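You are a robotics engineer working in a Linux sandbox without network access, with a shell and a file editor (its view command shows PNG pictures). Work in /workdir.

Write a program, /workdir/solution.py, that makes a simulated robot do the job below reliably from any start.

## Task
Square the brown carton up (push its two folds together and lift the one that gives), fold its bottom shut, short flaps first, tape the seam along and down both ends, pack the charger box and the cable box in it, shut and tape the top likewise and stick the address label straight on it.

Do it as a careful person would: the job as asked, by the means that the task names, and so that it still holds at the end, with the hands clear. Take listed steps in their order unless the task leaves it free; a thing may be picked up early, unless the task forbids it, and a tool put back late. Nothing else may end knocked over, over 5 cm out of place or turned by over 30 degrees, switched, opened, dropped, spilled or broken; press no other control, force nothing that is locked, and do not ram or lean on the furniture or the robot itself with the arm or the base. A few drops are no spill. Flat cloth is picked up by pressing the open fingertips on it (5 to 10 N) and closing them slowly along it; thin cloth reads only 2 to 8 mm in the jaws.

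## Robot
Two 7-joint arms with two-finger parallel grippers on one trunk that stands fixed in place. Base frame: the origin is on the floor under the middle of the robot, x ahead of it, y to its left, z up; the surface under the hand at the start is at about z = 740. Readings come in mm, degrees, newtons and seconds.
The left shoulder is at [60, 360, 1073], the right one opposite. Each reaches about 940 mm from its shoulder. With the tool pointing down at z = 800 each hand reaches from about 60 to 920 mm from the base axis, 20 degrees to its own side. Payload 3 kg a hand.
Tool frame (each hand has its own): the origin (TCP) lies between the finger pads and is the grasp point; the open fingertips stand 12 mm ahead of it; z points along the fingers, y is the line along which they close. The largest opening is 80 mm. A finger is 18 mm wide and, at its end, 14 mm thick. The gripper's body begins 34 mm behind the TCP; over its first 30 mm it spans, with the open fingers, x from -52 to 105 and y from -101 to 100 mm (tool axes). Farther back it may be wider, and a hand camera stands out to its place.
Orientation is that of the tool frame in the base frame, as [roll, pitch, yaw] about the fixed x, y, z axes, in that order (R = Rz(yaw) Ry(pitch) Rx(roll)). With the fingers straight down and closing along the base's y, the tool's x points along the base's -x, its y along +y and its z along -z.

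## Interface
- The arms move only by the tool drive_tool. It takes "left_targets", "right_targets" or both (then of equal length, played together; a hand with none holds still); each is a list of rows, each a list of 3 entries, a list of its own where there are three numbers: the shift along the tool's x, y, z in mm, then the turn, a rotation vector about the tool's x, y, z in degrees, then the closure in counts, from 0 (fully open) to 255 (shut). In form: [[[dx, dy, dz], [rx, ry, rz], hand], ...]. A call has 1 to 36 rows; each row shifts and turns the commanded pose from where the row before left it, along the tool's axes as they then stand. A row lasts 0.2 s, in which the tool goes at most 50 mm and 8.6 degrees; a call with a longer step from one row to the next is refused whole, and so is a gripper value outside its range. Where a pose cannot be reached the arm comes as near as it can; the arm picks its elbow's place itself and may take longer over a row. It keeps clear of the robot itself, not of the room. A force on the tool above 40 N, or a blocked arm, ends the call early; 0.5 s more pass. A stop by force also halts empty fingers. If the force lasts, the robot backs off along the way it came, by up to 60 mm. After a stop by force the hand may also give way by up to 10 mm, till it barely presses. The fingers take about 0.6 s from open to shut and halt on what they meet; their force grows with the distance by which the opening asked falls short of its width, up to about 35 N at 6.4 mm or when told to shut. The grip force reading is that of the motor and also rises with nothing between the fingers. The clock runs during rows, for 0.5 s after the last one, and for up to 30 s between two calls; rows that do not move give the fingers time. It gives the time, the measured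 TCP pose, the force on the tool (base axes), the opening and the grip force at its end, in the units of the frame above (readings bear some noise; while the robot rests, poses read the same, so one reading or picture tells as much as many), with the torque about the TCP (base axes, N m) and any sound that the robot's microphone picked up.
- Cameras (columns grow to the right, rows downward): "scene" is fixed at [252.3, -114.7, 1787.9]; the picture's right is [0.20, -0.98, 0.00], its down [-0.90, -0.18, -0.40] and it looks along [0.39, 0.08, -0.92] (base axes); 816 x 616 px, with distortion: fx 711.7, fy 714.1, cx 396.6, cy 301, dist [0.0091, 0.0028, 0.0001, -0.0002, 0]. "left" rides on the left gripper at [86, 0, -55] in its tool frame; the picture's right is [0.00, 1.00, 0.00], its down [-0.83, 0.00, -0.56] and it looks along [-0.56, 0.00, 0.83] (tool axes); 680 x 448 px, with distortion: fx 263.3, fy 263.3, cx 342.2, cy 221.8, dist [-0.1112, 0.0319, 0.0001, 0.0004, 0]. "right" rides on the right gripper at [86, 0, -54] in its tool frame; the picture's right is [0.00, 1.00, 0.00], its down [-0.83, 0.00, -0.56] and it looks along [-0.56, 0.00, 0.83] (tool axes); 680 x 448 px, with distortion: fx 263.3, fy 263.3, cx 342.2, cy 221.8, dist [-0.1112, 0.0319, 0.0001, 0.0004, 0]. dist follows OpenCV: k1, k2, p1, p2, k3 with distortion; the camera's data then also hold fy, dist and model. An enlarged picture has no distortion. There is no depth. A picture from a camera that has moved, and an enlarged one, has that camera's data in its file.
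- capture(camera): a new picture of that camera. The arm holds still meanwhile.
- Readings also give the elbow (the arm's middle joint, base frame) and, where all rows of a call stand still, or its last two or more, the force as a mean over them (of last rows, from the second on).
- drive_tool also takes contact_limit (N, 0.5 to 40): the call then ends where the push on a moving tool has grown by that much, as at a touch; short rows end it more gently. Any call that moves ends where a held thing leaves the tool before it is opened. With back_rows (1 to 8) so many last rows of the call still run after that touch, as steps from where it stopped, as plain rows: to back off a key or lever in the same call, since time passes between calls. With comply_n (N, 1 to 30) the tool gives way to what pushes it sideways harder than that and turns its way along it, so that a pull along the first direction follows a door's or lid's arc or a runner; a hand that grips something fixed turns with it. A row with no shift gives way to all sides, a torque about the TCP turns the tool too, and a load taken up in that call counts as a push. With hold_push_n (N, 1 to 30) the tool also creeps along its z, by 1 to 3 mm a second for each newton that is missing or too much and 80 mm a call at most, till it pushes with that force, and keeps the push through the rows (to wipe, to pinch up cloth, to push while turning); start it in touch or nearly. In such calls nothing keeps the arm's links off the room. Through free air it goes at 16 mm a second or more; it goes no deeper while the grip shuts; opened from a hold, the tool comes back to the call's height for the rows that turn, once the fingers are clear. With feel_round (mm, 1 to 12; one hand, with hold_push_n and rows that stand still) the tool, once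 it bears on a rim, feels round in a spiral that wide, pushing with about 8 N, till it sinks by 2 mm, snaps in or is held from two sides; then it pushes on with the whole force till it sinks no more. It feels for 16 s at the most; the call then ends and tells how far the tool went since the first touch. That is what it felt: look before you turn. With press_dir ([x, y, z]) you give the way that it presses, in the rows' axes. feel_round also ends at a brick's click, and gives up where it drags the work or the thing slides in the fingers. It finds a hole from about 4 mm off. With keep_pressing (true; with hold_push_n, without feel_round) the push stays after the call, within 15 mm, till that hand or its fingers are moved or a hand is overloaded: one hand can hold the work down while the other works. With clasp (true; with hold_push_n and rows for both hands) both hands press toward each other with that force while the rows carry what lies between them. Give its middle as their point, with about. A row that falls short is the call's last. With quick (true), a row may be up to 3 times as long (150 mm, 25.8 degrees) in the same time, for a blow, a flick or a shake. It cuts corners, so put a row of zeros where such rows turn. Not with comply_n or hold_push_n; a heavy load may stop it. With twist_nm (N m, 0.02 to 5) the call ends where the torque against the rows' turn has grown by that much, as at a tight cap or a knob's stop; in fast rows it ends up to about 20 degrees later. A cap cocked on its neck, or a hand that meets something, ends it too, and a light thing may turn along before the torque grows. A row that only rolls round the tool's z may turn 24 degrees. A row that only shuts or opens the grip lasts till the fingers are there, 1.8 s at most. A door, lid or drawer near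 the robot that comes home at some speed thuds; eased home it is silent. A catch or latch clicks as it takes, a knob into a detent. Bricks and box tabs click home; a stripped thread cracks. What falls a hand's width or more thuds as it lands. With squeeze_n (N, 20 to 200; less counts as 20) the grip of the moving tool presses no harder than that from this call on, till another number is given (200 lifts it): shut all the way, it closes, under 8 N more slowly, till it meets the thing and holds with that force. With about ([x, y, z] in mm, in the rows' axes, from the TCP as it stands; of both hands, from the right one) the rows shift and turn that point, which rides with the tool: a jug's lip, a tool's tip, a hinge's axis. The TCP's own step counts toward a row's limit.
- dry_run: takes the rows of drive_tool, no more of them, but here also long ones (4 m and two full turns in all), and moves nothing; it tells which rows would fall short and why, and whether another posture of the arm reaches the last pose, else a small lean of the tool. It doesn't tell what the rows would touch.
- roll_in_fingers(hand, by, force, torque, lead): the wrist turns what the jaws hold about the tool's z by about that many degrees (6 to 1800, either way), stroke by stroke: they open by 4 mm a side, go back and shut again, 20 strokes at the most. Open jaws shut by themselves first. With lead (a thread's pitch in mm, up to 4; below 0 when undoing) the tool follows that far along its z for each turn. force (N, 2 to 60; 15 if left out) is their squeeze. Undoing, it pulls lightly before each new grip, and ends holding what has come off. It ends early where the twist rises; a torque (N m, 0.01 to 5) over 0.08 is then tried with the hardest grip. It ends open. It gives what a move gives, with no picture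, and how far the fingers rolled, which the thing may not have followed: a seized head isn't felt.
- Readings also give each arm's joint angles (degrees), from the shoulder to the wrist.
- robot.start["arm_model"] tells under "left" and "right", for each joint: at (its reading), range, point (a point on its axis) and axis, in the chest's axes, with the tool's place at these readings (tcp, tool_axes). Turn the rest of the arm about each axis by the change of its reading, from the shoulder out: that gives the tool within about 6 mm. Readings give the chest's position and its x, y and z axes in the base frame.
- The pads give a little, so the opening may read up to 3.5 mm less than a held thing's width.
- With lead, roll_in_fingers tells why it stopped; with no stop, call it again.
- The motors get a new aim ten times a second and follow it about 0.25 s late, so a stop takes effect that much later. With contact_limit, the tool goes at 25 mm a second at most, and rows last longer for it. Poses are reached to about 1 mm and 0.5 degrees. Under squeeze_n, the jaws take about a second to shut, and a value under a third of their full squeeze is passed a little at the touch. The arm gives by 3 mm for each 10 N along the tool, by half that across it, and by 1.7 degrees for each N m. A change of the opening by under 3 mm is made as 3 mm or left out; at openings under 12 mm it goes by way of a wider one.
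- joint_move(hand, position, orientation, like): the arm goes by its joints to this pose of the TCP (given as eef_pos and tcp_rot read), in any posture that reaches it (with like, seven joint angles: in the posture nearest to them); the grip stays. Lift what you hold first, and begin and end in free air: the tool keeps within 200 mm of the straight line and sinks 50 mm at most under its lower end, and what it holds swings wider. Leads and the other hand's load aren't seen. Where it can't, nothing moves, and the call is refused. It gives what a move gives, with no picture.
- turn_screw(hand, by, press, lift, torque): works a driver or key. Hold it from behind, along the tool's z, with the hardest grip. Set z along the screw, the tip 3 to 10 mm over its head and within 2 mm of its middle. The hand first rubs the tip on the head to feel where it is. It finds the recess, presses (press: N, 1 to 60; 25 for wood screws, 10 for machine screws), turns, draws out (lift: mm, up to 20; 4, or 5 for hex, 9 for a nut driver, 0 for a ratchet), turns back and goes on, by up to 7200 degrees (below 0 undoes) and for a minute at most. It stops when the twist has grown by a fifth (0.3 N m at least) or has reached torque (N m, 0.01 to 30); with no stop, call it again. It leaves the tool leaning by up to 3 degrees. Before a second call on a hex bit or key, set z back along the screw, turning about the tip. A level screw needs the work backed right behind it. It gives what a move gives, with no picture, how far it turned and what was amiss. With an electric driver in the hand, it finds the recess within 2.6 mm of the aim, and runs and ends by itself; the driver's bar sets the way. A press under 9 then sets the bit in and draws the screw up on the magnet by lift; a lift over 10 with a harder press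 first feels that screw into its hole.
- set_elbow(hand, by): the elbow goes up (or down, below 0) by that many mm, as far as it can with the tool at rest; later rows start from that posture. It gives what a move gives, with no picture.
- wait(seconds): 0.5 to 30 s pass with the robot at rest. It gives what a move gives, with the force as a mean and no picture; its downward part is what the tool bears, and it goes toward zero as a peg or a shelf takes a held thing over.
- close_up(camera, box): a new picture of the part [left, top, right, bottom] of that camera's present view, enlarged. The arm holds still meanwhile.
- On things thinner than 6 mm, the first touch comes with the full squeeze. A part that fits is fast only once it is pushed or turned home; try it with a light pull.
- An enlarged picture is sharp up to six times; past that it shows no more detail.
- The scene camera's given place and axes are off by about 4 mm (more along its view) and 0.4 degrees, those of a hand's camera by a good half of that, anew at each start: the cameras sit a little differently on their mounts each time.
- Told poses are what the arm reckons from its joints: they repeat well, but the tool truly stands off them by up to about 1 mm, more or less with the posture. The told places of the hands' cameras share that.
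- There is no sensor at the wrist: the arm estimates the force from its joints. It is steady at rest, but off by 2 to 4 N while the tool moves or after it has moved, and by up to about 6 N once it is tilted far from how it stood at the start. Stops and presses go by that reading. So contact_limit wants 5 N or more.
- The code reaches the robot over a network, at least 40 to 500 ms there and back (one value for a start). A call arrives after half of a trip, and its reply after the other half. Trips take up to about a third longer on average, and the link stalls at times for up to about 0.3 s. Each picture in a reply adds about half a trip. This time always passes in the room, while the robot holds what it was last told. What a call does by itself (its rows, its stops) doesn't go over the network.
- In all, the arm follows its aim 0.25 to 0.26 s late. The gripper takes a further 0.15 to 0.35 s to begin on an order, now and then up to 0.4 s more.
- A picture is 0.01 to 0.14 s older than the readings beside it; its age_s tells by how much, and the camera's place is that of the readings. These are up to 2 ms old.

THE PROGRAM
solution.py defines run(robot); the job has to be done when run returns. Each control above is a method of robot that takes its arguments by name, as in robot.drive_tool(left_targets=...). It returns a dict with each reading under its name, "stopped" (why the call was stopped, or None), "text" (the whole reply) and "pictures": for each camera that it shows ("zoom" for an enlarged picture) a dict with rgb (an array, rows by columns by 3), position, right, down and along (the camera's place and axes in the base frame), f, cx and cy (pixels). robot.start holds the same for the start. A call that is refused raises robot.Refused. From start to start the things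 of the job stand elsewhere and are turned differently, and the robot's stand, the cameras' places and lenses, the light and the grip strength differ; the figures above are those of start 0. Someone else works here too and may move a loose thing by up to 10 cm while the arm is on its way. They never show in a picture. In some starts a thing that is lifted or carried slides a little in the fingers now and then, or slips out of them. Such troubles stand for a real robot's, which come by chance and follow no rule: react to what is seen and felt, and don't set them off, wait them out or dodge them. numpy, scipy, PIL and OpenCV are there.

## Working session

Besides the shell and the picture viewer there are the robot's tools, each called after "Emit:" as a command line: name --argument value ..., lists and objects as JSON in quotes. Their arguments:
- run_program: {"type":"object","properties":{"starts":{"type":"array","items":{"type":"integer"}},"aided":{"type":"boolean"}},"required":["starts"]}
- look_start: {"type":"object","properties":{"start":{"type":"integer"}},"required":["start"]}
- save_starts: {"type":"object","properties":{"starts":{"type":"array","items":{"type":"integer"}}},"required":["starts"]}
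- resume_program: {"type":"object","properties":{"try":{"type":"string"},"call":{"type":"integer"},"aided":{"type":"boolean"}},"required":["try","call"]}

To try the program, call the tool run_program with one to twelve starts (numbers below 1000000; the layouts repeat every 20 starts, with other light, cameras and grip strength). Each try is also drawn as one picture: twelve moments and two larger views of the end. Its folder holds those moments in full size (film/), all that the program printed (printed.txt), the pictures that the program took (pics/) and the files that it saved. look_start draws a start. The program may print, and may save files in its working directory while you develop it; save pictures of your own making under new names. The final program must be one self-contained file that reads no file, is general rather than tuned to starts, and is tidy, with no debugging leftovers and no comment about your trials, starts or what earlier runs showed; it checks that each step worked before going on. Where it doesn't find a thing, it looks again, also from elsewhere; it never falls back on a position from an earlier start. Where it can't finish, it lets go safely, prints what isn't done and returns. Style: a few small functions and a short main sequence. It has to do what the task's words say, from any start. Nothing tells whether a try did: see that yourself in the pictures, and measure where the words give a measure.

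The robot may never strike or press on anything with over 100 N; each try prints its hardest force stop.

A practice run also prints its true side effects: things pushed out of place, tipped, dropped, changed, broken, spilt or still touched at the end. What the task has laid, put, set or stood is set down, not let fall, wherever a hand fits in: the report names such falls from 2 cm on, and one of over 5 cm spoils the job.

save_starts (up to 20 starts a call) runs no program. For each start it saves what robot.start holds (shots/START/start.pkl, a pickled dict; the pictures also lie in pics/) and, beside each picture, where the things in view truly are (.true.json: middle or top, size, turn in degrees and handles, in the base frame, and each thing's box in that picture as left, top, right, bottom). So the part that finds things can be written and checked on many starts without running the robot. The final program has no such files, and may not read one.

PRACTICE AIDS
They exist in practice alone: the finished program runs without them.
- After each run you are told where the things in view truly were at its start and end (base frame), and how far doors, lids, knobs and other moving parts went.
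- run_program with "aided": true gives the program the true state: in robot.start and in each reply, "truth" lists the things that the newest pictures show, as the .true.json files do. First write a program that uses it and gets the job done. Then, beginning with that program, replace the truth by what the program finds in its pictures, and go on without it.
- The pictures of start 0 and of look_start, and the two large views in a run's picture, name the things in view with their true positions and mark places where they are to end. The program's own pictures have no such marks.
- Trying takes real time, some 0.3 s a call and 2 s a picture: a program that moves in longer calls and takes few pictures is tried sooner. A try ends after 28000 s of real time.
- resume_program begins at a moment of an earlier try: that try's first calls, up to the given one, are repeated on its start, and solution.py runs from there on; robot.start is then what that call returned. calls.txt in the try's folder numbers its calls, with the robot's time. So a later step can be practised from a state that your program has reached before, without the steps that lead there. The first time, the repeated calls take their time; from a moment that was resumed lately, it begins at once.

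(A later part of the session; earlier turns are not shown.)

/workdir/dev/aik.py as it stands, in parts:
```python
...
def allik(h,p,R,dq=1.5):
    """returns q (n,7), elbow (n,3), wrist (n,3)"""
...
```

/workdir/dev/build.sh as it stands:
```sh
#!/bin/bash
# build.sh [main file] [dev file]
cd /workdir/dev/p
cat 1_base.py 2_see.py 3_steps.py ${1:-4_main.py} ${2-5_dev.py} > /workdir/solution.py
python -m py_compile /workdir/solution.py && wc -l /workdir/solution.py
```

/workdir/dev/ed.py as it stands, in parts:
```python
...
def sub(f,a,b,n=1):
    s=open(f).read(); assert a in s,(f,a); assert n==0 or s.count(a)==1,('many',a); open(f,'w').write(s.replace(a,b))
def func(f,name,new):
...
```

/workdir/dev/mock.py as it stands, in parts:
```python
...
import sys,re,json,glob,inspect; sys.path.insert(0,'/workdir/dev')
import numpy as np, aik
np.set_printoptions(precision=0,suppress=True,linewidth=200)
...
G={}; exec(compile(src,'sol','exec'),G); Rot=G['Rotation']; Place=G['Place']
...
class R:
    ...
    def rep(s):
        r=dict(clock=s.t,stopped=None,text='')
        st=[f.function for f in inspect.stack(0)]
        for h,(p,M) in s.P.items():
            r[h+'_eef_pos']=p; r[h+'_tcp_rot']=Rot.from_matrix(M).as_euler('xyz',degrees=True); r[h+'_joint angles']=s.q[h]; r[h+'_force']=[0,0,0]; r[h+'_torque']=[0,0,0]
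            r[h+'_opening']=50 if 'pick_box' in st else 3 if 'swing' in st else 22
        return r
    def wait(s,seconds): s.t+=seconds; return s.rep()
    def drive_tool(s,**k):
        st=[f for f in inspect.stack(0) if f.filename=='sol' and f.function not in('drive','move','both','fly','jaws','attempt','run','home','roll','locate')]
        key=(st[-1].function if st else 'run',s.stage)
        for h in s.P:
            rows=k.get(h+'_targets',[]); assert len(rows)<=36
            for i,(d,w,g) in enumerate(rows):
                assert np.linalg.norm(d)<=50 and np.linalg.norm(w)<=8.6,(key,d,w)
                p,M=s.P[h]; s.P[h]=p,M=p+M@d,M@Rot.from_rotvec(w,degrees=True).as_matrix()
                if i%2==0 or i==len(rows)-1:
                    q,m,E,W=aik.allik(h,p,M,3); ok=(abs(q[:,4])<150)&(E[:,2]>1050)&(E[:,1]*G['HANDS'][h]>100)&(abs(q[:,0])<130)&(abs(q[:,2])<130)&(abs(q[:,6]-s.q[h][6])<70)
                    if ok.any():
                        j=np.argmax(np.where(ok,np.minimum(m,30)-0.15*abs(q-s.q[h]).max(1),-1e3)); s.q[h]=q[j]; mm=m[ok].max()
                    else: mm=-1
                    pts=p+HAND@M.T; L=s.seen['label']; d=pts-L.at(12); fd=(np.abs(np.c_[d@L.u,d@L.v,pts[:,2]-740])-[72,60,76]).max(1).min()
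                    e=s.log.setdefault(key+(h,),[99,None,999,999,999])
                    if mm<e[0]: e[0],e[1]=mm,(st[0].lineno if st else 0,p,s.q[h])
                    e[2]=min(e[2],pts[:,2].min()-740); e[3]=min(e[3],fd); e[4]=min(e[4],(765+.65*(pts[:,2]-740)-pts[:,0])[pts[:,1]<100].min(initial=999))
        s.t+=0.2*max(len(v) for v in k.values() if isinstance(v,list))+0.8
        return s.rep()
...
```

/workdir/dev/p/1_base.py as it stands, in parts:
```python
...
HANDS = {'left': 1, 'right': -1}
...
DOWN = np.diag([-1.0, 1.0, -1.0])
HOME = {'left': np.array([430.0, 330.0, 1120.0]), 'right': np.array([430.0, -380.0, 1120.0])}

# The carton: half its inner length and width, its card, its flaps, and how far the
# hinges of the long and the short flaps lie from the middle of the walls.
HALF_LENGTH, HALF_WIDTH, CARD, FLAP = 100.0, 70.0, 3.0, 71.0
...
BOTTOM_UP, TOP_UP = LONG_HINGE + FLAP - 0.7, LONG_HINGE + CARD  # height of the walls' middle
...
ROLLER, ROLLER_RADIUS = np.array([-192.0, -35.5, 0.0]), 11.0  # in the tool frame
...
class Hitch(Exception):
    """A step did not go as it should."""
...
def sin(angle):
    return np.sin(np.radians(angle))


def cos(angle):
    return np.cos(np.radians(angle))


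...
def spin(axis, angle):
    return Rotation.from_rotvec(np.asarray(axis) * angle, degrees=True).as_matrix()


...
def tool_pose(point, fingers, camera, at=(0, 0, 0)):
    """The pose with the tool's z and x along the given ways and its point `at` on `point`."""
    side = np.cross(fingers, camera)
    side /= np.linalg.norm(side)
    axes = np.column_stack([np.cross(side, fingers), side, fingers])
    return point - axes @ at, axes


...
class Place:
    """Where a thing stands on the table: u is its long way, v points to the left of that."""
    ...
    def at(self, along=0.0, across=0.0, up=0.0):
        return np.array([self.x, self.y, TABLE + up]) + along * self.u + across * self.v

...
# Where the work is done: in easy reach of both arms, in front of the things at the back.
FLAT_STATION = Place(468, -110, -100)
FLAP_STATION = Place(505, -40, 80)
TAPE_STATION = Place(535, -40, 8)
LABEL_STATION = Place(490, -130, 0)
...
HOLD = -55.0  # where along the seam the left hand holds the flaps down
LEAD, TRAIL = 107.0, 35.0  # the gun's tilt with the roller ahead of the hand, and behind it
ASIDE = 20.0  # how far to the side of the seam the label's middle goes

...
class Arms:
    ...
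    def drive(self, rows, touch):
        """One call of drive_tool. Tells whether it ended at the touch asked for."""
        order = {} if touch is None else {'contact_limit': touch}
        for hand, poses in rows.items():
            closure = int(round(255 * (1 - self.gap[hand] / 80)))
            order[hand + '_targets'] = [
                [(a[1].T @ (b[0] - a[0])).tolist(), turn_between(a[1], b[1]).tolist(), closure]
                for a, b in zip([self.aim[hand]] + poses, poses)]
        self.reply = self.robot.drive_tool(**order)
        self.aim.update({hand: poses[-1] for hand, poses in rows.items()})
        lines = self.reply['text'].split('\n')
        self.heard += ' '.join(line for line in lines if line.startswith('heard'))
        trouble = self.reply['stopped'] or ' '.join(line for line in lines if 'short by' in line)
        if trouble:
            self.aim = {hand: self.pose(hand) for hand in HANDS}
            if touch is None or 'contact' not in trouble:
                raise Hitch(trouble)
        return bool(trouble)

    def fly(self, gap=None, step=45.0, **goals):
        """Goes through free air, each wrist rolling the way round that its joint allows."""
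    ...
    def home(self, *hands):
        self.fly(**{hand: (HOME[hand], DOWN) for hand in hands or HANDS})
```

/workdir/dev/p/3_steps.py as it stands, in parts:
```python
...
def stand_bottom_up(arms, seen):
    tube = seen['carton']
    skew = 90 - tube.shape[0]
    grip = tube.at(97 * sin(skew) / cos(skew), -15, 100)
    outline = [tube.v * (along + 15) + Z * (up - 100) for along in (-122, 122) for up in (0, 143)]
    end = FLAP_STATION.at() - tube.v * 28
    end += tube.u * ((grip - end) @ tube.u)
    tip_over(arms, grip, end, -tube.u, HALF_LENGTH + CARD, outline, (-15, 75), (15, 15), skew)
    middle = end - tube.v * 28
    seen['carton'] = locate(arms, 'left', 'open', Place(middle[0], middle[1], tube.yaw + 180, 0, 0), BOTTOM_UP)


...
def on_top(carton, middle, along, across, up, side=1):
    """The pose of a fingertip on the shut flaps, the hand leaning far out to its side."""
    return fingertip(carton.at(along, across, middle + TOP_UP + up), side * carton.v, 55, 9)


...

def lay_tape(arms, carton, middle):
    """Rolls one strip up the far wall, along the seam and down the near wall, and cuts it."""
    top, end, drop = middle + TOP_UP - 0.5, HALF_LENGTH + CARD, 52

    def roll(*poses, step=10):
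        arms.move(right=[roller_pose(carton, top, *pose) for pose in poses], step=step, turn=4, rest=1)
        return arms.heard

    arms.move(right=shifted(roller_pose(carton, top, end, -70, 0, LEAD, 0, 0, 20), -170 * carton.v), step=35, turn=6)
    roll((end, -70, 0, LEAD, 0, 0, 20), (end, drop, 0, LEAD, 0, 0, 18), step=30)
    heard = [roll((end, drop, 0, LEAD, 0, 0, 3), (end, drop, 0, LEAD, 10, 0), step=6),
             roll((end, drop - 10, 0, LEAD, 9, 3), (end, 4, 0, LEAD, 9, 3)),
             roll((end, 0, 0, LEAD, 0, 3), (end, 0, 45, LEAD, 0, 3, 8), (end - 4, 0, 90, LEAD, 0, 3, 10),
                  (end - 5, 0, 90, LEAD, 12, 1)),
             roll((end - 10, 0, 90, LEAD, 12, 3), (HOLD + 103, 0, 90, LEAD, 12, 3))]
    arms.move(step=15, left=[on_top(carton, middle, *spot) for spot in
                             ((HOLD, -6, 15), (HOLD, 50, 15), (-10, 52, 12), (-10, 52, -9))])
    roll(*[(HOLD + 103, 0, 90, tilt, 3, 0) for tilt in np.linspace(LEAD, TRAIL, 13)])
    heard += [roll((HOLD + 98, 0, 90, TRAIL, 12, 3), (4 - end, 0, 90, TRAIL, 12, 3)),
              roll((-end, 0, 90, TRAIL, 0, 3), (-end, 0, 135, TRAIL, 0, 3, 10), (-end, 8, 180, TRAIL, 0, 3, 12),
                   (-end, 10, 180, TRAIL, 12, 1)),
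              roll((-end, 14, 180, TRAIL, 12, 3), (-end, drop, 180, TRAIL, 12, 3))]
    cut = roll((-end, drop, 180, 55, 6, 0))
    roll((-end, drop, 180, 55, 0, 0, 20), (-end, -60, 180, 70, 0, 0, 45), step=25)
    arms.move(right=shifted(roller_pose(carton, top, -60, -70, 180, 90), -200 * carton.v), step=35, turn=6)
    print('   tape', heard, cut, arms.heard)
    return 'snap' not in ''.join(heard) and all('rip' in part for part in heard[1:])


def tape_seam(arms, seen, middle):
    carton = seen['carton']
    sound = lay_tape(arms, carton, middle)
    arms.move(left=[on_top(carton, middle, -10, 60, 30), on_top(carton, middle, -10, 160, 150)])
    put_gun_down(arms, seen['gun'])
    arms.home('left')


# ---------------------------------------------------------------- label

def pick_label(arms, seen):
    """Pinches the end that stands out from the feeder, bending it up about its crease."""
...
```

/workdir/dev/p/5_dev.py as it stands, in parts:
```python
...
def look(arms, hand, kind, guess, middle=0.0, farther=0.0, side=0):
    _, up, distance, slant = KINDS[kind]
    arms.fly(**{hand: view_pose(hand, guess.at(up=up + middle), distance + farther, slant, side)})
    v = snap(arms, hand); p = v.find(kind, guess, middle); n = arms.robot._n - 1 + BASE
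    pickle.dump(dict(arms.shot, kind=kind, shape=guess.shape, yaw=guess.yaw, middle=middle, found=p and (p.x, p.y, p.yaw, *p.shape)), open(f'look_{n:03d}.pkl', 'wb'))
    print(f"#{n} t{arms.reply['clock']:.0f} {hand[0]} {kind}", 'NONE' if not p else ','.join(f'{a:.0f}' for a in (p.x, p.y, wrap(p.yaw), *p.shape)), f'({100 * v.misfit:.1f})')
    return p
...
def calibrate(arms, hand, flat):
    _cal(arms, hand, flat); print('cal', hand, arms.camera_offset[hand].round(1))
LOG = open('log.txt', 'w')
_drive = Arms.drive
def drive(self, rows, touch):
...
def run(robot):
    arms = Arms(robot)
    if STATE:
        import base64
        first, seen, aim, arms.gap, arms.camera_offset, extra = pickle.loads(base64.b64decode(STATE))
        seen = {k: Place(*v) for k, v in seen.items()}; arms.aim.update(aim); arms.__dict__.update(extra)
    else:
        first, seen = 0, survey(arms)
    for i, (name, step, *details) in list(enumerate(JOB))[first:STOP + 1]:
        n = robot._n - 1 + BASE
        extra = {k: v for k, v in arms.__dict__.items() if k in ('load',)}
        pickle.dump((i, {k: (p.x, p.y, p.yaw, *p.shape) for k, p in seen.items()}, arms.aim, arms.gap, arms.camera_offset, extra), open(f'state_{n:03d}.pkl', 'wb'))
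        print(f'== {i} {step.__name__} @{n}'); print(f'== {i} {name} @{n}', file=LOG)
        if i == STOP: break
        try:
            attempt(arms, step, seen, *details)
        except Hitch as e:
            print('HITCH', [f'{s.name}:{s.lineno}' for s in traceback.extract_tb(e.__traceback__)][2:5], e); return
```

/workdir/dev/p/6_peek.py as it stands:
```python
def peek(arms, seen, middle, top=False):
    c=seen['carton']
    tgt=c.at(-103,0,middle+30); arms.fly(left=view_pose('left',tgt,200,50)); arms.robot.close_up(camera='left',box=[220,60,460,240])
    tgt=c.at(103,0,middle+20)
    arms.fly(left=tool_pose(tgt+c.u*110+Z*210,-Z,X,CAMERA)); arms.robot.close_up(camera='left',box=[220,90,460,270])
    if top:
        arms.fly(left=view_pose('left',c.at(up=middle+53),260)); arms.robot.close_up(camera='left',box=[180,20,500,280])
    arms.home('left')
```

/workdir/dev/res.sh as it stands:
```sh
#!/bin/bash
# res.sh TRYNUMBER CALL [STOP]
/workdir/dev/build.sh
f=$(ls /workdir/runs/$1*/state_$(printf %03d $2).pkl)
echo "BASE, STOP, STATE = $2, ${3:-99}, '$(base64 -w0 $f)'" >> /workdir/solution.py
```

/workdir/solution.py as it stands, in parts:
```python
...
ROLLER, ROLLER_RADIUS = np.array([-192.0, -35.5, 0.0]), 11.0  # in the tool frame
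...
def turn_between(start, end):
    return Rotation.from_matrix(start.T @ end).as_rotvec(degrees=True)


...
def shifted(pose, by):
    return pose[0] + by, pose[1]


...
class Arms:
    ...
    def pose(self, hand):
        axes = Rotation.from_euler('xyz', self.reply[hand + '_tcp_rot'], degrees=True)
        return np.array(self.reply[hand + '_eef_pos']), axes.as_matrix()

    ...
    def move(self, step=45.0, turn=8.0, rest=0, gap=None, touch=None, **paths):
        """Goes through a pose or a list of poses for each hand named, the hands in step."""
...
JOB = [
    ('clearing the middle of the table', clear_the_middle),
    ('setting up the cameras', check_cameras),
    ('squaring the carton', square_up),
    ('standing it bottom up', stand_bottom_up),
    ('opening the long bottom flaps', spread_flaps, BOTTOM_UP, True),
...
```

```bash
cd /workdir/dev; cat > t4.py <<'E'
import sys; A=sys.argv[1:]; sys.argv=['x','q']; exec(open('/workdir/dev/mock.py').read()); globals().update({k:v for k,v in G.items() if not k.startswith('__')})
import aik
def rp(c,top,along,down,face,tilt,gap=0,wind=0,flip=False):
    n=c.u*cos(face)+Z*sin(face); r=c.at(along,0,top-down)+n*(11+gap)
    p,a=tool_pose(r,c.v,Z*sin(tilt)-c.u*cos(tilt),ROLLER); a=spin(c.v,wind)@a
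    return p,(a@np.diag([-1,-1,1]) if flip else a)
def bm(h,pose,q7=(-209,119)):
    q,m,E,W=aik.allik(h,*pose,2); k=(abs(q[:,4])<150)&(E[:,2]>1050)&(E[:,1]*HANDS[h]>130)&(abs(q[:,0])<120)&(abs(q[:,2])<120)&(q[:,6]>q7[0])&(q[:,6]<q7[1])
    return m[k].max() if k.any() else -1
def clasp(c,side,roll,lean,up):
    cam=spin(c.v,roll)@Z
    return tool_pose(c.at(up=up)+side*c.v*73,-side*c.v*cos(lean)-cam*sin(lean),cam,(0,0,12))
for x in (520,545):
 for y in (-70,-40,-10):
  for u in (8,0,-5,-10,-15):
    c=Place(x,y,u)
    far=min(bm('right',rp(c,t,103,d,0,120,-2,30),(0,119)) for t in (174,107) for d in (48,4))
    near=min(bm('right',rp(c,t,*a),(-175,-20)) for t in (174,107) for a in ((-95,0,90,33,0,0),(-103,0,135,33,10,0),(-103,10,180,33,-2,-30),(-103,48,180,33,-2,-30)))
    topm=min(bm('right',rp(c,t,a,0,90,tl)) for t in (174,107) for a,tl in ((90,92),(-95,92),(-95,60)))
    fl=[min(bm(h,on_top(c,m,HOLD,s*a,up,s)) for m in (BOTTOM_UP,TOP_UP) for a,up in ((36,0),(140,130))) for h,s in HANDS.items()]
    to=[min(bm(h,clasp(c,s,r,l,up)) for r,l,up in ((-180,-15,105),(-135,-7,140),(-90,0,115),(-45,7,140),(0,15,70))) for h,s in HANDS.items()]
    print(x,y,u,f'far{far:.0f} top{topm:.0f} near{near:.0f} fold',*np.round(fl),'turn',*np.round(to))
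E
python t4.py
```

```text
520 -70 8 far-1 top14 near-1 fold 24.0 33.0 turn 42.0 46.0
520 -70 0 far2 top14 near2 fold 30.0 26.0 turn 45.0 38.0
520 -70 -5 far6 top15 near10 fold 34.0 21.0 turn 48.0 35.0
520 -70 -10 far8 top20 near8 fold 38.0 17.0 turn 52.0 32.0
520 -70 -15 far12 top21 near4 fold 44.0 13.0 turn 52.0 30.0
520 -40 8 far-1 top16 near-1 fold 23.0 34.0 turn 39.0 46.0
520 -40 0 far2 top15 near11 fold 28.0 26.0 turn 43.0 39.0
520 -40 -5 far6 top21 near12 fold 32.0 21.0 turn 46.0 36.0
520 -40 -10 far8 top23 near10 fold 37.0 17.0 turn 50.0 33.0
520 -40 -15 far12 top22 near-1 fold 43.0 14.0 turn 54.0 32.0
520 -10 8 far-1 top18 near3 fold 20.0 34.0 turn 37.0 46.0
520 -10 0 far2 top20 near15 fold 27.0 27.0 turn 41.0 40.0
520 -10 -5 far6 top24 near14 fold 32.0 22.0 turn 44.0 37.0
520 -10 -10 far8 top26 near12 fold 37.0 18.0 turn 49.0 35.0
520 -10 -15 far12 top23 near-1 fold 41.0 16.0 turn 54.0 34.0
545 -70 8 far-1 top18 near-1 fold 28.0 37.0 turn 45.0 50.0
545 -70 0 far-1 top15 near2 fold 34.0 31.0 turn 49.0 43.0
545 -70 -5 far2 top17 near12 fold 38.0 26.0 turn 53.0 39.0
545 -70 -10 far6 top22 near13 fold 43.0 21.0 turn 52.0 36.0
545 -70 -15 far8 top24 near10 fold 48.0 17.0 turn 51.0 33.0
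545 -40 8 far-1 top19 near2 fold 26.0 38.0 turn 43.0 50.0
545 -40 0 far-1 top18 near12 fold 32.0 31.0 turn 47.0 44.0
545 -40 -5 far2 top22 near15 fold 37.0 26.0 turn 50.0 40.0
545 -40 -10 far6 top25 near14 fold 42.0 22.0 turn 55.0 37.0
545 -40 -15 far10 top25 near11 fold 47.0 18.0 turn 51.0 35.0
545 -10 8 far-1 top22 near5 fold 25.0 39.0 turn 41.0 51.0
545 -10 0 far-1 top22 near16 fold 31.0 31.0 turn 45.0 44.0
545 -10 -5 far2 top26 near18 fold 36.0 26.0 turn 49.0 41.0
545 -10 -10 far6 top29 near16 fold 41.0 22.0 turn 54.0 38.0
545 -10 -15 far10 top26 near-1 fold 45.0 20.0 turn 54.0 37.0
```

```bash
cd /workdir/dev; cp p/x1.py p/x1_keep.py; cat > p/x2.py <<'E'
def roller_pose(carton, top, along, down, face, tilt, gap=0.0, wind=0.0):
    normal = carton.u * cos(face) + Z * sin(face)
    roller = carton.at(along, 0, top - down) + normal * (ROLLER_RADIUS + gap)
    point, axes = tool_pose(roller, carton.v, Z * sin(tilt) - carton.u * cos(tilt), ROLLER)
    return point, spin(carton.v, wind) @ axes
def xp(arms, seen, middle):
    carton = seen['carton']; top, end = 174, 103
    p0 = roller_pose(carton, top, end, -70, 0, 120, 20)
    arms.move(right=shifted(p0, -170 * carton.v), step=35, turn=6)
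    arms.move(right=p0)
    print(arms.reply['right_joint angles'])
    r = arms.robot.drive_tool(right_targets=[[[0,0,0],[0,0,8],255]]*6); print(r['text'][:900])
    r = arms.robot.drive_tool(right_targets=[[[0,0,0],[0,0,-8],255]]*6); arms.reply = r
    print(arms.pose('right')[0] - p0[0], turn_between(p0[1], arms.pose('right')[1]), r['right_joint angles'], r['left_force'])
    r = arms.robot.drive_tool(right_targets=[[[0,0,0],[0,0,0],255]]*2); print([k for k in r])
JOB[9] = ('x', xp, BOTTOM_UP)
E
./res.sh 045_start1 106 10; cat p/x2.py >> ../solution.py
```

```text
920 /workdir/solution.py
```

Emit:
resume_program --try "045_start1" --call 106 --aided true

```text
start 1: the program ran to its end; ended at 266 s after 5 calls; force stops 0; side effects: pc carton back bottom is still touched; pc carton front bottom is still touched; pc gun is still touched; picture: runs/048_start1/film.png
truly, at the start (base frame, mm): brown carton middle [629.0, -121.0, 742.0], turned -107.0 degrees; charger box middle [653.0, 101.0, 758.0], turned -41.0 degrees; brown carton inside top [586.0, -108.0, 813.0], turned -107.0 degrees; cable box middle [710.0, 241.0, 753.0], turned -124.0 degrees; address label middle [876.0, 153.0, 815.0], turned -79.0 degrees; brown carton back wall middle [588.0, -254.0, 751.0], turned to 178.0 degrees (shut 90.0, open 0.0); brown carton back top flap middle [671.0, -279.0, 751.0], turned to 0.0 degrees (shut 90.0, open 0.0); brown carton back bottom flap middle [506.0, -230.0, 751.0], turned to 0.0 degrees (shut 90.0, open 0.0); red tape gun middle [645.0, -484.0, 769.0], turned 7.0 degrees; brown carton front top flap middle [711.0, -145.0, 742.0], turned to 0.0 degrees (shut 90.0, open 0.0); brown carton left wall middle [637.0, -92.0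, 748.0], turned to 2.0 degrees (shut 90.0, open 0.0); brown carton front bottom flap middle [546.0, -96.0, 742.0], turned to 0.0 degrees (shut 90.0, open 0.0); brown carton left top flap middle [716.0, -115.0, 748.0], turned to 0.0 degrees (shut 90.0, open 0.0); brown carton left bottom flap middle [558.0, -68.0, 748.0], turned to 0.0 degrees (shut 90.0, open 0.0); leaflet middle [979.0, -169.0, 873.0], turned -91.0 degrees
truly, at the end (base frame, mm): brown carton middle [528.0, 30.0, 861.0], turned -172.0 degrees; charger box middle [419.0, 263.0, 758.0], turned -90.0 degrees; cable box middle [544.0, 263.0, 753.0], turned -90.0 degrees; address label middle [876.0, 153.0, 815.0], turned -79.0 degrees; brown carton right bottom flap middle [469.0, -52.0, 907.0], turned to 91.1 degrees (shut 90.0, open 0.0); brown carton back bottom flap middle [537.0, -78.0, 912.0], turned to 90.4 degrees (shut 90.0, open 0.0); brown carton front bottom flap middle [533.0, -5.0, 913.0], turned to 88.4 degrees (shut 90.0, open 0.0); red tape gun middle [814.0, 6.0, 1087.0], turned 74.0 degrees; brown carton right wall middle [434.0, -55.0, 861.0], turned to 87.4 degrees (shut 90.0, open 0.0); brown carton left bottom flap middle [600.0, -31.0, 908.0], turned to 90.8 degrees (shut 90.0, open 0.0); brown carton right top flap middle [434.0, -55.0, 779.0], turned to 0.0 degrees (shut 90.0, open 0.0); brown carton left wall middle [636.0, -28.0, 861.0], turned to 87.4 degrees (shut 90.0, open 0.0); brown carton front top flap middle [528.0, 30.0, 775.0], turned to 0.6 degrees (shut 90.0, open 0.0); brown carton left top flap middle [636.0, -28.0, 779.0], turned to -0.0 degrees (shut 90.0, open 0.0); leaflet middle [979.0, -169.0, 873.0], turned -91.0 degrees; label feeder middle [902.0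, 158.0, 777.0], turned -79.0 degrees
truly, parts that move: brown carton back wall turns from 90 (shut) to 0 (open) degrees: 178 at the start, 178 to 178 on the way, 178 at the end; brown carton back top flap turns from 90 (shut) to 0 (open) degrees: 0 at the start, 0 to 0 on the way, 0 at the end; brown carton back bottom flap turns from 90 (shut) to 0 (open) degrees: 0 at the start, 0 to 90.4 on the way, 90.4 at the end; brown carton front top flap turns from 90 (shut) to 0 (open) degrees: 0 at the start, 0 to 0.7 on the way, 0.6 at the end; brown carton left wall turns from 90 (shut) to 0 (open) degrees: 2 at the start, 2 to 87.4 on the way, 87.4 at the end; brown carton front bottom flap turns from 90 (shut) to 0 (open) degrees: 0 at the start, 0 to 88.4 on the way, 88.4 at the end; brown carton left top flap turns from 90 (shut) to 0 (open) degrees: 0 at the start, 0 to 0 on the way, -0 at the end; brown carton left bottom flap turns from 90 (shut) to 0 (open) degrees: 0 at the start, 0 to 90.8 on the way, 90.8 at the end
== 9 xp @106
[163.0, -66.9, -117.6, 58.8, 38.7, 64.5, 109.7]
clock: 261.9
left_eef_pos: [479.6, -49.2, 927.7]
left_tcp_rot: [179.6, 55.4, 97.1]
left_force: [-3.7, 4.3, 23.9]
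left_torque: [-0.32, -0.25, 0.01]
left_opening: 0.0
left_grip_force: 14.9
left_joint angles: [4.7, 16.7, 36.6, 130.0, 102.6, 27.4, -139.8]
left_elbow: [210.0, 298.1, 1357.2]
right_eef_pos: [792.4, -8.6, 1131.0]
right_tcp_rot: [-90.0, -49.9, 7.0]
right_force: [-1.9, 0.2, -4.7]
right_torque: [0.04, 0.15, -0.74]
right_opening: 22.1
right_grip_force: 21.9
right_joint angles: [163.5, -64.9, -120.5, 59.8, 42.5, 64.7, 118.5]
right_elbow: [372.1, -377.8, 1169.1]
right hand out of reach, approached as far as the arm can: row 2 (row 2: joint 1, 7 at its end (1 is at the shoulder); short by 1.0 mm and 6.0 degrees)
right joints allow a turn about the tool's z of: [0.0, -350.0]
chest position: [-0.3, -0.0, 1072.9]
chest axes: [[1.0, 0.0, 0.0004], [0.0, 1.0, 0.0], [-0.0004, 0.0, 1.0]]
[-1.46948012 -0.16669046 -2.52687753] [ -0.07821134  -0.05218612 -37.49967222] [161.8, -67.9, -115.0, 60.0, 36.1, 63.3, 72.9] [-4.0, 4.7, 23.9]
['stopped', 'text', 'clock', 'left_eef_pos', 'left_tcp_rot', 'left_force', 'left_mean force', 'left_torque', 'left_opening', 'left_grip_force', 'left_joint angles', 'left_elbow', 'right_eef_pos', 'right_tcp_rot', 'right_force', 'right_mean force', 'right_torque', 'right_opening', 'right_grip_force', 'right_joint angles', 'right_elbow', "right joints allow a turn about the tool's z of", 'chest position', 'chest axes', 'truth', 'pictures']
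== 10 turn_over @111
```

```bash
cd /workdir/dev
cat ed.py; python - <<'E'
from ed import *
sub(B,"FLAT_STATION = Place(468, -110, -100)","FLAT_STATION = Place(468, -110, -105)")
sub(B,"TAPE_STATION = Place(535, -40, 8)","TAPE_STATION = Place(530, -30, -8)")
sub(B,"""        trouble = self.reply['stopped'] or ' '.join(line for line in lines if 'short by' in line)
        if trouble:
            self.aim = {hand: self.pose(hand) for hand in HANDS}
            if touch is None or 'contact' not in trouble:
                raise Hitch(trouble)
        return bool(trouble)
""","""        if self.reply['stopped']:
            self.aim = {hand: self.pose(hand) for hand in HANDS}
            if touch is None or 'contact' not in self.reply['stopped']:
                raise Hitch(self.reply['stopped'])
            return True
        for hand in rows:
            if any(line.startswith(hand) and 'short by' in line for line in lines):
                wanted, self.aim[hand] = self.aim[hand], self.pose(hand)
                if (np.linalg.norm(wanted[0] - self.aim[hand][0]) > 12
                        or np.linalg.norm(turn_between(wanted[1], self.aim[hand][1])) > 10):
                    raise Hitch(f'the {hand} hand cannot reach')
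        return False
""")
sub(B,"""        self.fly(**{hand: (HOME[hand], DOWN) for hand in hands or HANDS})
""","""        \"\"\"Draws the hands back, and unwinds an arm whose joints have crept far from their middles.\"\"\"
        self.fly(**{hand: (HOME[hand], DOWN) for hand in hands or HANDS})
        for hand in hands or HANDS:
            if np.abs(np.subtract(self.reply[hand + '_joint angles'], EASY_POSTURE)).max() > 50:
                self.reply = self.robot.joint_move(hand=hand, position=HOME[hand].tolist(),
                                                   orientation=[180, 0, 180], like=EASY_POSTURE)
                self.aim[hand] = HOME[hand], DOWN
""")
sub(B,"\n# The carton: half","EASY_POSTURE = [0, -30, 0, 145, 0, 65, 0]\n\n# The carton: half")
sub(S,"end = FLAP_STATION.at() - tube.v * 28","end = FLAP_STATION.at() + tube.v * 28")
s=open('p/5_dev.py').read()
s=s.replace("""g{r[h + '_grip_force']:.0f}\"""","""g{r[h + '_grip_force']:.0f} q{np.round(r[h + '_joint angles']).astype(int).tolist()}\"""")
open('p/5_dev.py','w').write(s)
E
grep -n "q{" p/5_dev.py | head -2; ./build.sh; python mock.py q 1 2 3 4
```

```text
B,T,S,M,V=['/workdir/dev/p/'+f for f in ('1_base.py','2_truth.py','3_steps.py','4_main.py','2_see.py')]
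def sub(f,a,b,n=1):
    s=open(f).read(); assert a in s,(f,a); assert n==0 or s.count(a)==1,('many',a); open(f,'w').write(s.replace(a,b))
def func(f,name,new):
    import re
    s=open(f).read(); m=re.search(r'^def '+name+r'\(.*?(?=^\S|\Z)',s.replace('def '+name+'(','def '+name+'(',1),re.S|re.M) if 0 else None
    i=s.index('\ndef '+name+'(')+1; j=i+1
    while True:
        j=s.find('\n',j)+1
        if j==0 or j>=len(s): j=len(s); break
        if s[j] not in ' \n': break
    open(f,'w').write(s[:i]+(new.strip('\n')+'\n\n\n' if new.strip() else '')+s[j:])
28:        print(f"#{self.robot._n - 1 + BASE} t{r['clock']:.0f} {f.name}:{f.lineno}", *[f"{h[0].upper()}{np.round(r[h + '_eef_pos']).astype(int).tolist()} F{np.round(r[h + '_force']).astype(int).tolist()} T{np.round(r[h + '_torque'], 1).tolist()} o{r[h + '_opening']:.1f} g{r[h + '_grip_force']:.0f} q{np.round(r[h + '_joint angles']).astype(int).tolist()}".replace(', ', ',') for h in rows],
933 /workdir/solution.pyTraceback (most recent call last):
  File "/workdir/dev/mock.py", line 67, in <module>
    for n in sys.argv[2:]: go(int(n),sys.argv[1]=='v')
                           ~~^^^^^^^^^^^^^^^^^^^^^^^^^
  File "/workdir/dev/mock.py", line 63, in go
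    G['turn_over']=to; G['print']=lambda *a:None; G['run'](r); G['turn_over']=t
                                                  ~~~~~~~~^^^
  File "sol", line 884, in run
  File "sol", line 852, in attempt
  File "sol", line 520, in check_cameras
  File "sol", line 214, in home
AttributeError: 'R' object has no attribute 'joint_move'
```

```bash
cd /workdir/dev; python - <<'E'
from ed import *
m='/workdir/dev/mock.py'
sub(m,"    def wait(s,seconds)","    def joint_move(s,hand,position,orientation,like): s.q[hand]=np.array(like,float); return s.rep()\n    def wait(s,seconds)")
sub(m,"r[h+'_force']=[0,0,0];","r[h+'_force']=[0,0,0]; r[h+'_grip_force']=22;")
func(S,'roller_pose','''
def roller_pose(carton, top, along, down, face, tilt, gap=0.0, wind=0.0):
    """The hand's pose that sets the gun's roller `gap` off the carton.

    `face` is the angle of the surface's normal: 0 on the far wall, 90 on top, 180 on the
    near wall. `tilt` is the angle from the way of travel along the top up to the gun's handle.
    Turning the hand on by `wind` pries the jaws apart, which presses the roller on like a spring.
    """
    normal = carton.u * cos(face) + Z * sin(face)
    roller = carton.at(along, 0, top - down) + normal * (ROLLER_RADIUS + gap)
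    point, axes = tool_pose(roller, carton.v, Z * sin(tilt) - carton.u * cos(tilt), ROLLER)
    return point, spin(carton.v, wind) @ axes
''')
func(S,'lay_tape','''
def lay_tape(arms, carton, middle):
    """Rolls one strip up the far wall, along the seam and down the near wall, and cuts it."""
    top, end, drop = middle + TOP_UP - 0.5, HALF_LENGTH + CARD, 48
    FAR, UP, NEAR = 120, 92, 33
    wind = np.interp(arms.reply['right_grip_force'], [22, 36], [28, 12])
    def roll(tag, *poses, step=10):
        arms.move(right=[roller_pose(carton, top, *pose) for pose in poses], step=step, turn=6, rest=2)
        r = arms.reply
        print(tag, f"T{np.dot(r['right_torque'], carton.v):.1f} F{np.dot(r['right_force'], carton.u):.0f},{r['right_force'][2]:.0f} o{r['right_opening']:.1f} L{np.dot(r['left_force'], carton.u):.0f},{r['left_force'][2]:.0f}", arms.heard[6:])
        return r['right_force'][2]
    arms.move(right=shifted(roller_pose(carton, top, end, -70, 0, FAR, 20), -170 * carton.v), step=35, turn=6)
    roll('in', (end, -70, 0, FAR, 20), (end, drop, 0, FAR, 18), step=30)
    roll('touch', (end, drop, 0, FAR, -2), step=6)
    roll('wind', (end, drop, 0, FAR, -2, wind))
    roll('up', (end, 4, 0, FAR, -2, wind), step=6)
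    roll('unw', (end, 4, 0, FAR, 0, 0), (end, 4, 0, FAR, 6, 0))
    free = roll('hop', (end, 0, 45, 110, 12), (end - 12, 0, 90, UP, 14))
    gap = 2
    for _ in range(4):
        push = roll('land', (end - 12, 0, 90, UP, gap), step=4) - free
        if push > 10: break
        gap -= min(3, 0.25 * (14 - push))
    print('gap', gap)
    roll('top', (HOLD + 103, 0, 90, UP, gap))
    arms.move(step=15, left=[on_top(carton, middle, *spot) for spot in
                             ((HOLD, -6, 15), (HOLD, 50, 15), (-10, 52, 12), (-10, 52, -9))])
    roll('top', (-20, 0, 90, UP, gap))
    roll('top', (8 - end, 0, 90, UP, gap))
    roll('turn', *[(8 - end, 0, 90, tilt, gap + 2) for tilt in np.linspace(UP, NEAR, 11)])
    roll('hop', (-end, 0, 100, NEAR, 4), (-end, 0, 135, NEAR, 10), (-end, 10, 180, NEAR, 10))
    roll('touch', (-end, 10, 180, NEAR, -2), step=6)
    roll('wind', (-end, 10, 180, NEAR, -2, -wind))
    roll('down', (-end, drop, 180, NEAR, -2, -wind), step=6)
    roll('cut', (-end, drop, 180, 55, -2, -wind))
    roll('unw', (-end, drop, 180, 55, 0, 0))
    roll('off', (-end, drop, 180, 55, 20), (-end, -60, 180, 70, 45), step=25)
    arms.move(right=shifted(roller_pose(carton, top, -60, -70, 180, 90), -200 * carton.v), step=35, turn=6)
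    print(arms.heard)
''')
sub(B,"LEAD, TRAIL = 107.0, 35.0  # the gun's tilt with the roller ahead of the hand, and behind it\n","")
E
./build.sh; python mock.py q 1 2 3 4 | grep -v ' L0'
```

```text
941 /workdir/solution.py
layout 1 time 674
  stand_bottom_up 0 left m1 587 [ 587.  145. 1048.] [ 52.  56. -71. 100. 104. 145. 118.] tab37 feed120 board168
  stand_bottom_up 0 right m1 581 [ 390. -159. 1036.] [ 73. -56. -76. 173. -55.   4. 115.] tab37 feed274 board248
  tape_seam 0 right m-1 799 [ 451. -196. 1175.] [107. -93. -65. 136. 149. -26. -47.] tab69 feed153 board-2
layout 2 time 688
  stand_bottom_up 0 left m1 587 [ 587.  145. 1048.] [ 52.  56. -71. 100. 104. 145. 118.] tab37 feed53 board168
  stand_bottom_up 0 right m1 581 [ 390. -159. 1036.] [ 73. -56. -76. 173. -55.   4. 115.] tab37 feed229 board248
  tape_seam 0 right m-1 799 [ 451. -196. 1175.] [-73.  93. 115. 136. 149. -26. -47.] tab69 feed121 board-2
layout 3 time 679
  stand_bottom_up 0 left m1 587 [ 587.  145. 1048.] [ 52.  56. -71. 100. 104. 145. 118.] tab37 feed75 board168
  stand_bottom_up 0 right m1 581 [ 390. -159. 1036.] [ 73. -56. -76. 173. -55.   4. 115.] tab37 feed249 board248
  tape_seam 0 right m-1 799 [ 451. -196. 1175.] [-73.  93. 115. 136. 149. -26. -47.] tab69 feed97 board-2
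layout 4 time 680
  clear_the_middle 0 right m22 453 [560. 262. 770.] [50. 77.  3. 37. -3. 66. 52.] tab71 feed31 board-19
  stand_bottom_up 0 left m1 587 [ 587.  145. 1048.] [ 52.  56. -71. 100. 104. 145. 118.] tab37 feed58 board168
  stand_bottom_up 0 right m1 581 [ 390. -159. 1036.] [ 73. -56. -76. 173. -55.   4. 115.] tab37 feed224 board248
  tape_seam 0 right m-1 799 [ 451. -196. 1175.] [-73.  93. 115. 136. 149. -26. -47.] tab69 feed88 board-2sol:168: UserWarning: Gimbal lock detected. Setting third angle to zero since it is not possible to uniquely determine all angles.
```

```bash
cd /workdir/dev; python - <<'E'
from ed import *
m='/workdir/dev/mock.py'
sub(m,"key=(st[-1].function if st else 'run',s.stage)","key=(st[-1].function if st else 'run',st[0].lineno if st else 0)")
sub(m,"import numpy as np, aik","import numpy as np, aik, warnings; warnings.simplefilter('ignore')")
sub(S,"outline, (-15, 75), (15, 15), skew)","outline, (-30, 60), (15, 15), skew)")
sub(S,"shifted(roller_pose(carton, top, -60, -70, 180, 90), -200 * carton.v)","shifted(roller_pose(carton, top, 30, -50, 90, 90), -130 * carton.v)")
E
./build.sh; python mock.py q 1 | grep -v ' L0'
```

```text
941 /workdir/solution.py
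layout 1 time 674
  stand_bottom_up 581 right m2 581 [ 387. -155. 1040.] [ 71. -51. -73. 172. -64.  -1. 115.] tab175 feed390 board444
  stand_bottom_up 582 right m1 582 [ 430. -190.  843.] [-74.  79.  41. 149. -93. -24. 118.] tab45 feed369 board347
  stand_bottom_up 583 right m9 583 [ 441. -145.  843.] [-69.  83.  45. 153. -64. -24.  91.] tab45 feed361 board342
  stand_bottom_up 584 right m10 584 [ 441. -145.  851.] [-71.  83.  47. 155. -60. -23.  88.] tab53 feed282 board245
  tape_seam 774 right m28 774 [ 768. -207. 1132.] [ 128.  -57. -108.   92.   46.   54.  100.] tab140 feed159 board-2
  tape_seam 776 right m10 776 [ 766.  -63. 1014.] [ 24.  43. -20.  89. 112.  85. 109.] tab111 feed153 board17
  tape_seam 777 right m7 777 [ 766.  -63. 1053.] [ 26.  40. -22.  89. 111.  85. 112.] tab117 feed158 board24
```

```bash
cd /workdir/dev; sed -i 's/FLAT_STATION = Place(468, -110, -105)/FLAT_STATION = Place(468, -110, -103)/' p/1_base.py
cat >> p/6_peek.py <<'E'
JOB.append(('peek', peek, TOP_UP, True))
JOB.insert(10, ('peek', peek, BOTTOM_UP, True))
E
cat p/5_dev.py p/6_peek.py > p/7_all.py; sed -i 's/^cat 1_base.py/cat 5_dev.py 6_peek.py > 7_all.py\ncat 1_base.py/; s/${2-5_dev.py}/${2-7_all.py}/' build.sh; 
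python - <<'E'
s=open('/workdir/dev/p/5_dev.py').read()
s=s.replace("""    print(f"#{n} t{arms""","""    print(file=LOG, end=''); log(f"#{n} t{arms""").replace("print(f'== {i} {step.__name__} @{n}'); print(","print(").replace("print('cal'","log('cal'")
s=s.replace("LOG = open('log.txt', 'w')","LOG = open('log.txt', 'w')\ndef log(*a): print(*a, file=LOG, flush=True)").replace("print(file=LOG, end=''); ","")
open('/workdir/dev/p/5_dev.py','w').write(s)
s=open('/workdir/dev/p/3_steps.py').read()
s=s.replace("        print(tag,","        log(tag,").replace("print('gap'","log('gap'").replace("    print(arms.heard)\n","")
open('/workdir/dev/p/3_steps.py','w').write(s)
E
sed -i "s/G\['print'\]=lambda \*a:None/G['print']=G['log']=lambda *a:None/" mock.py; ./build.sh
```

```text
951 /workdir/solution.py
```

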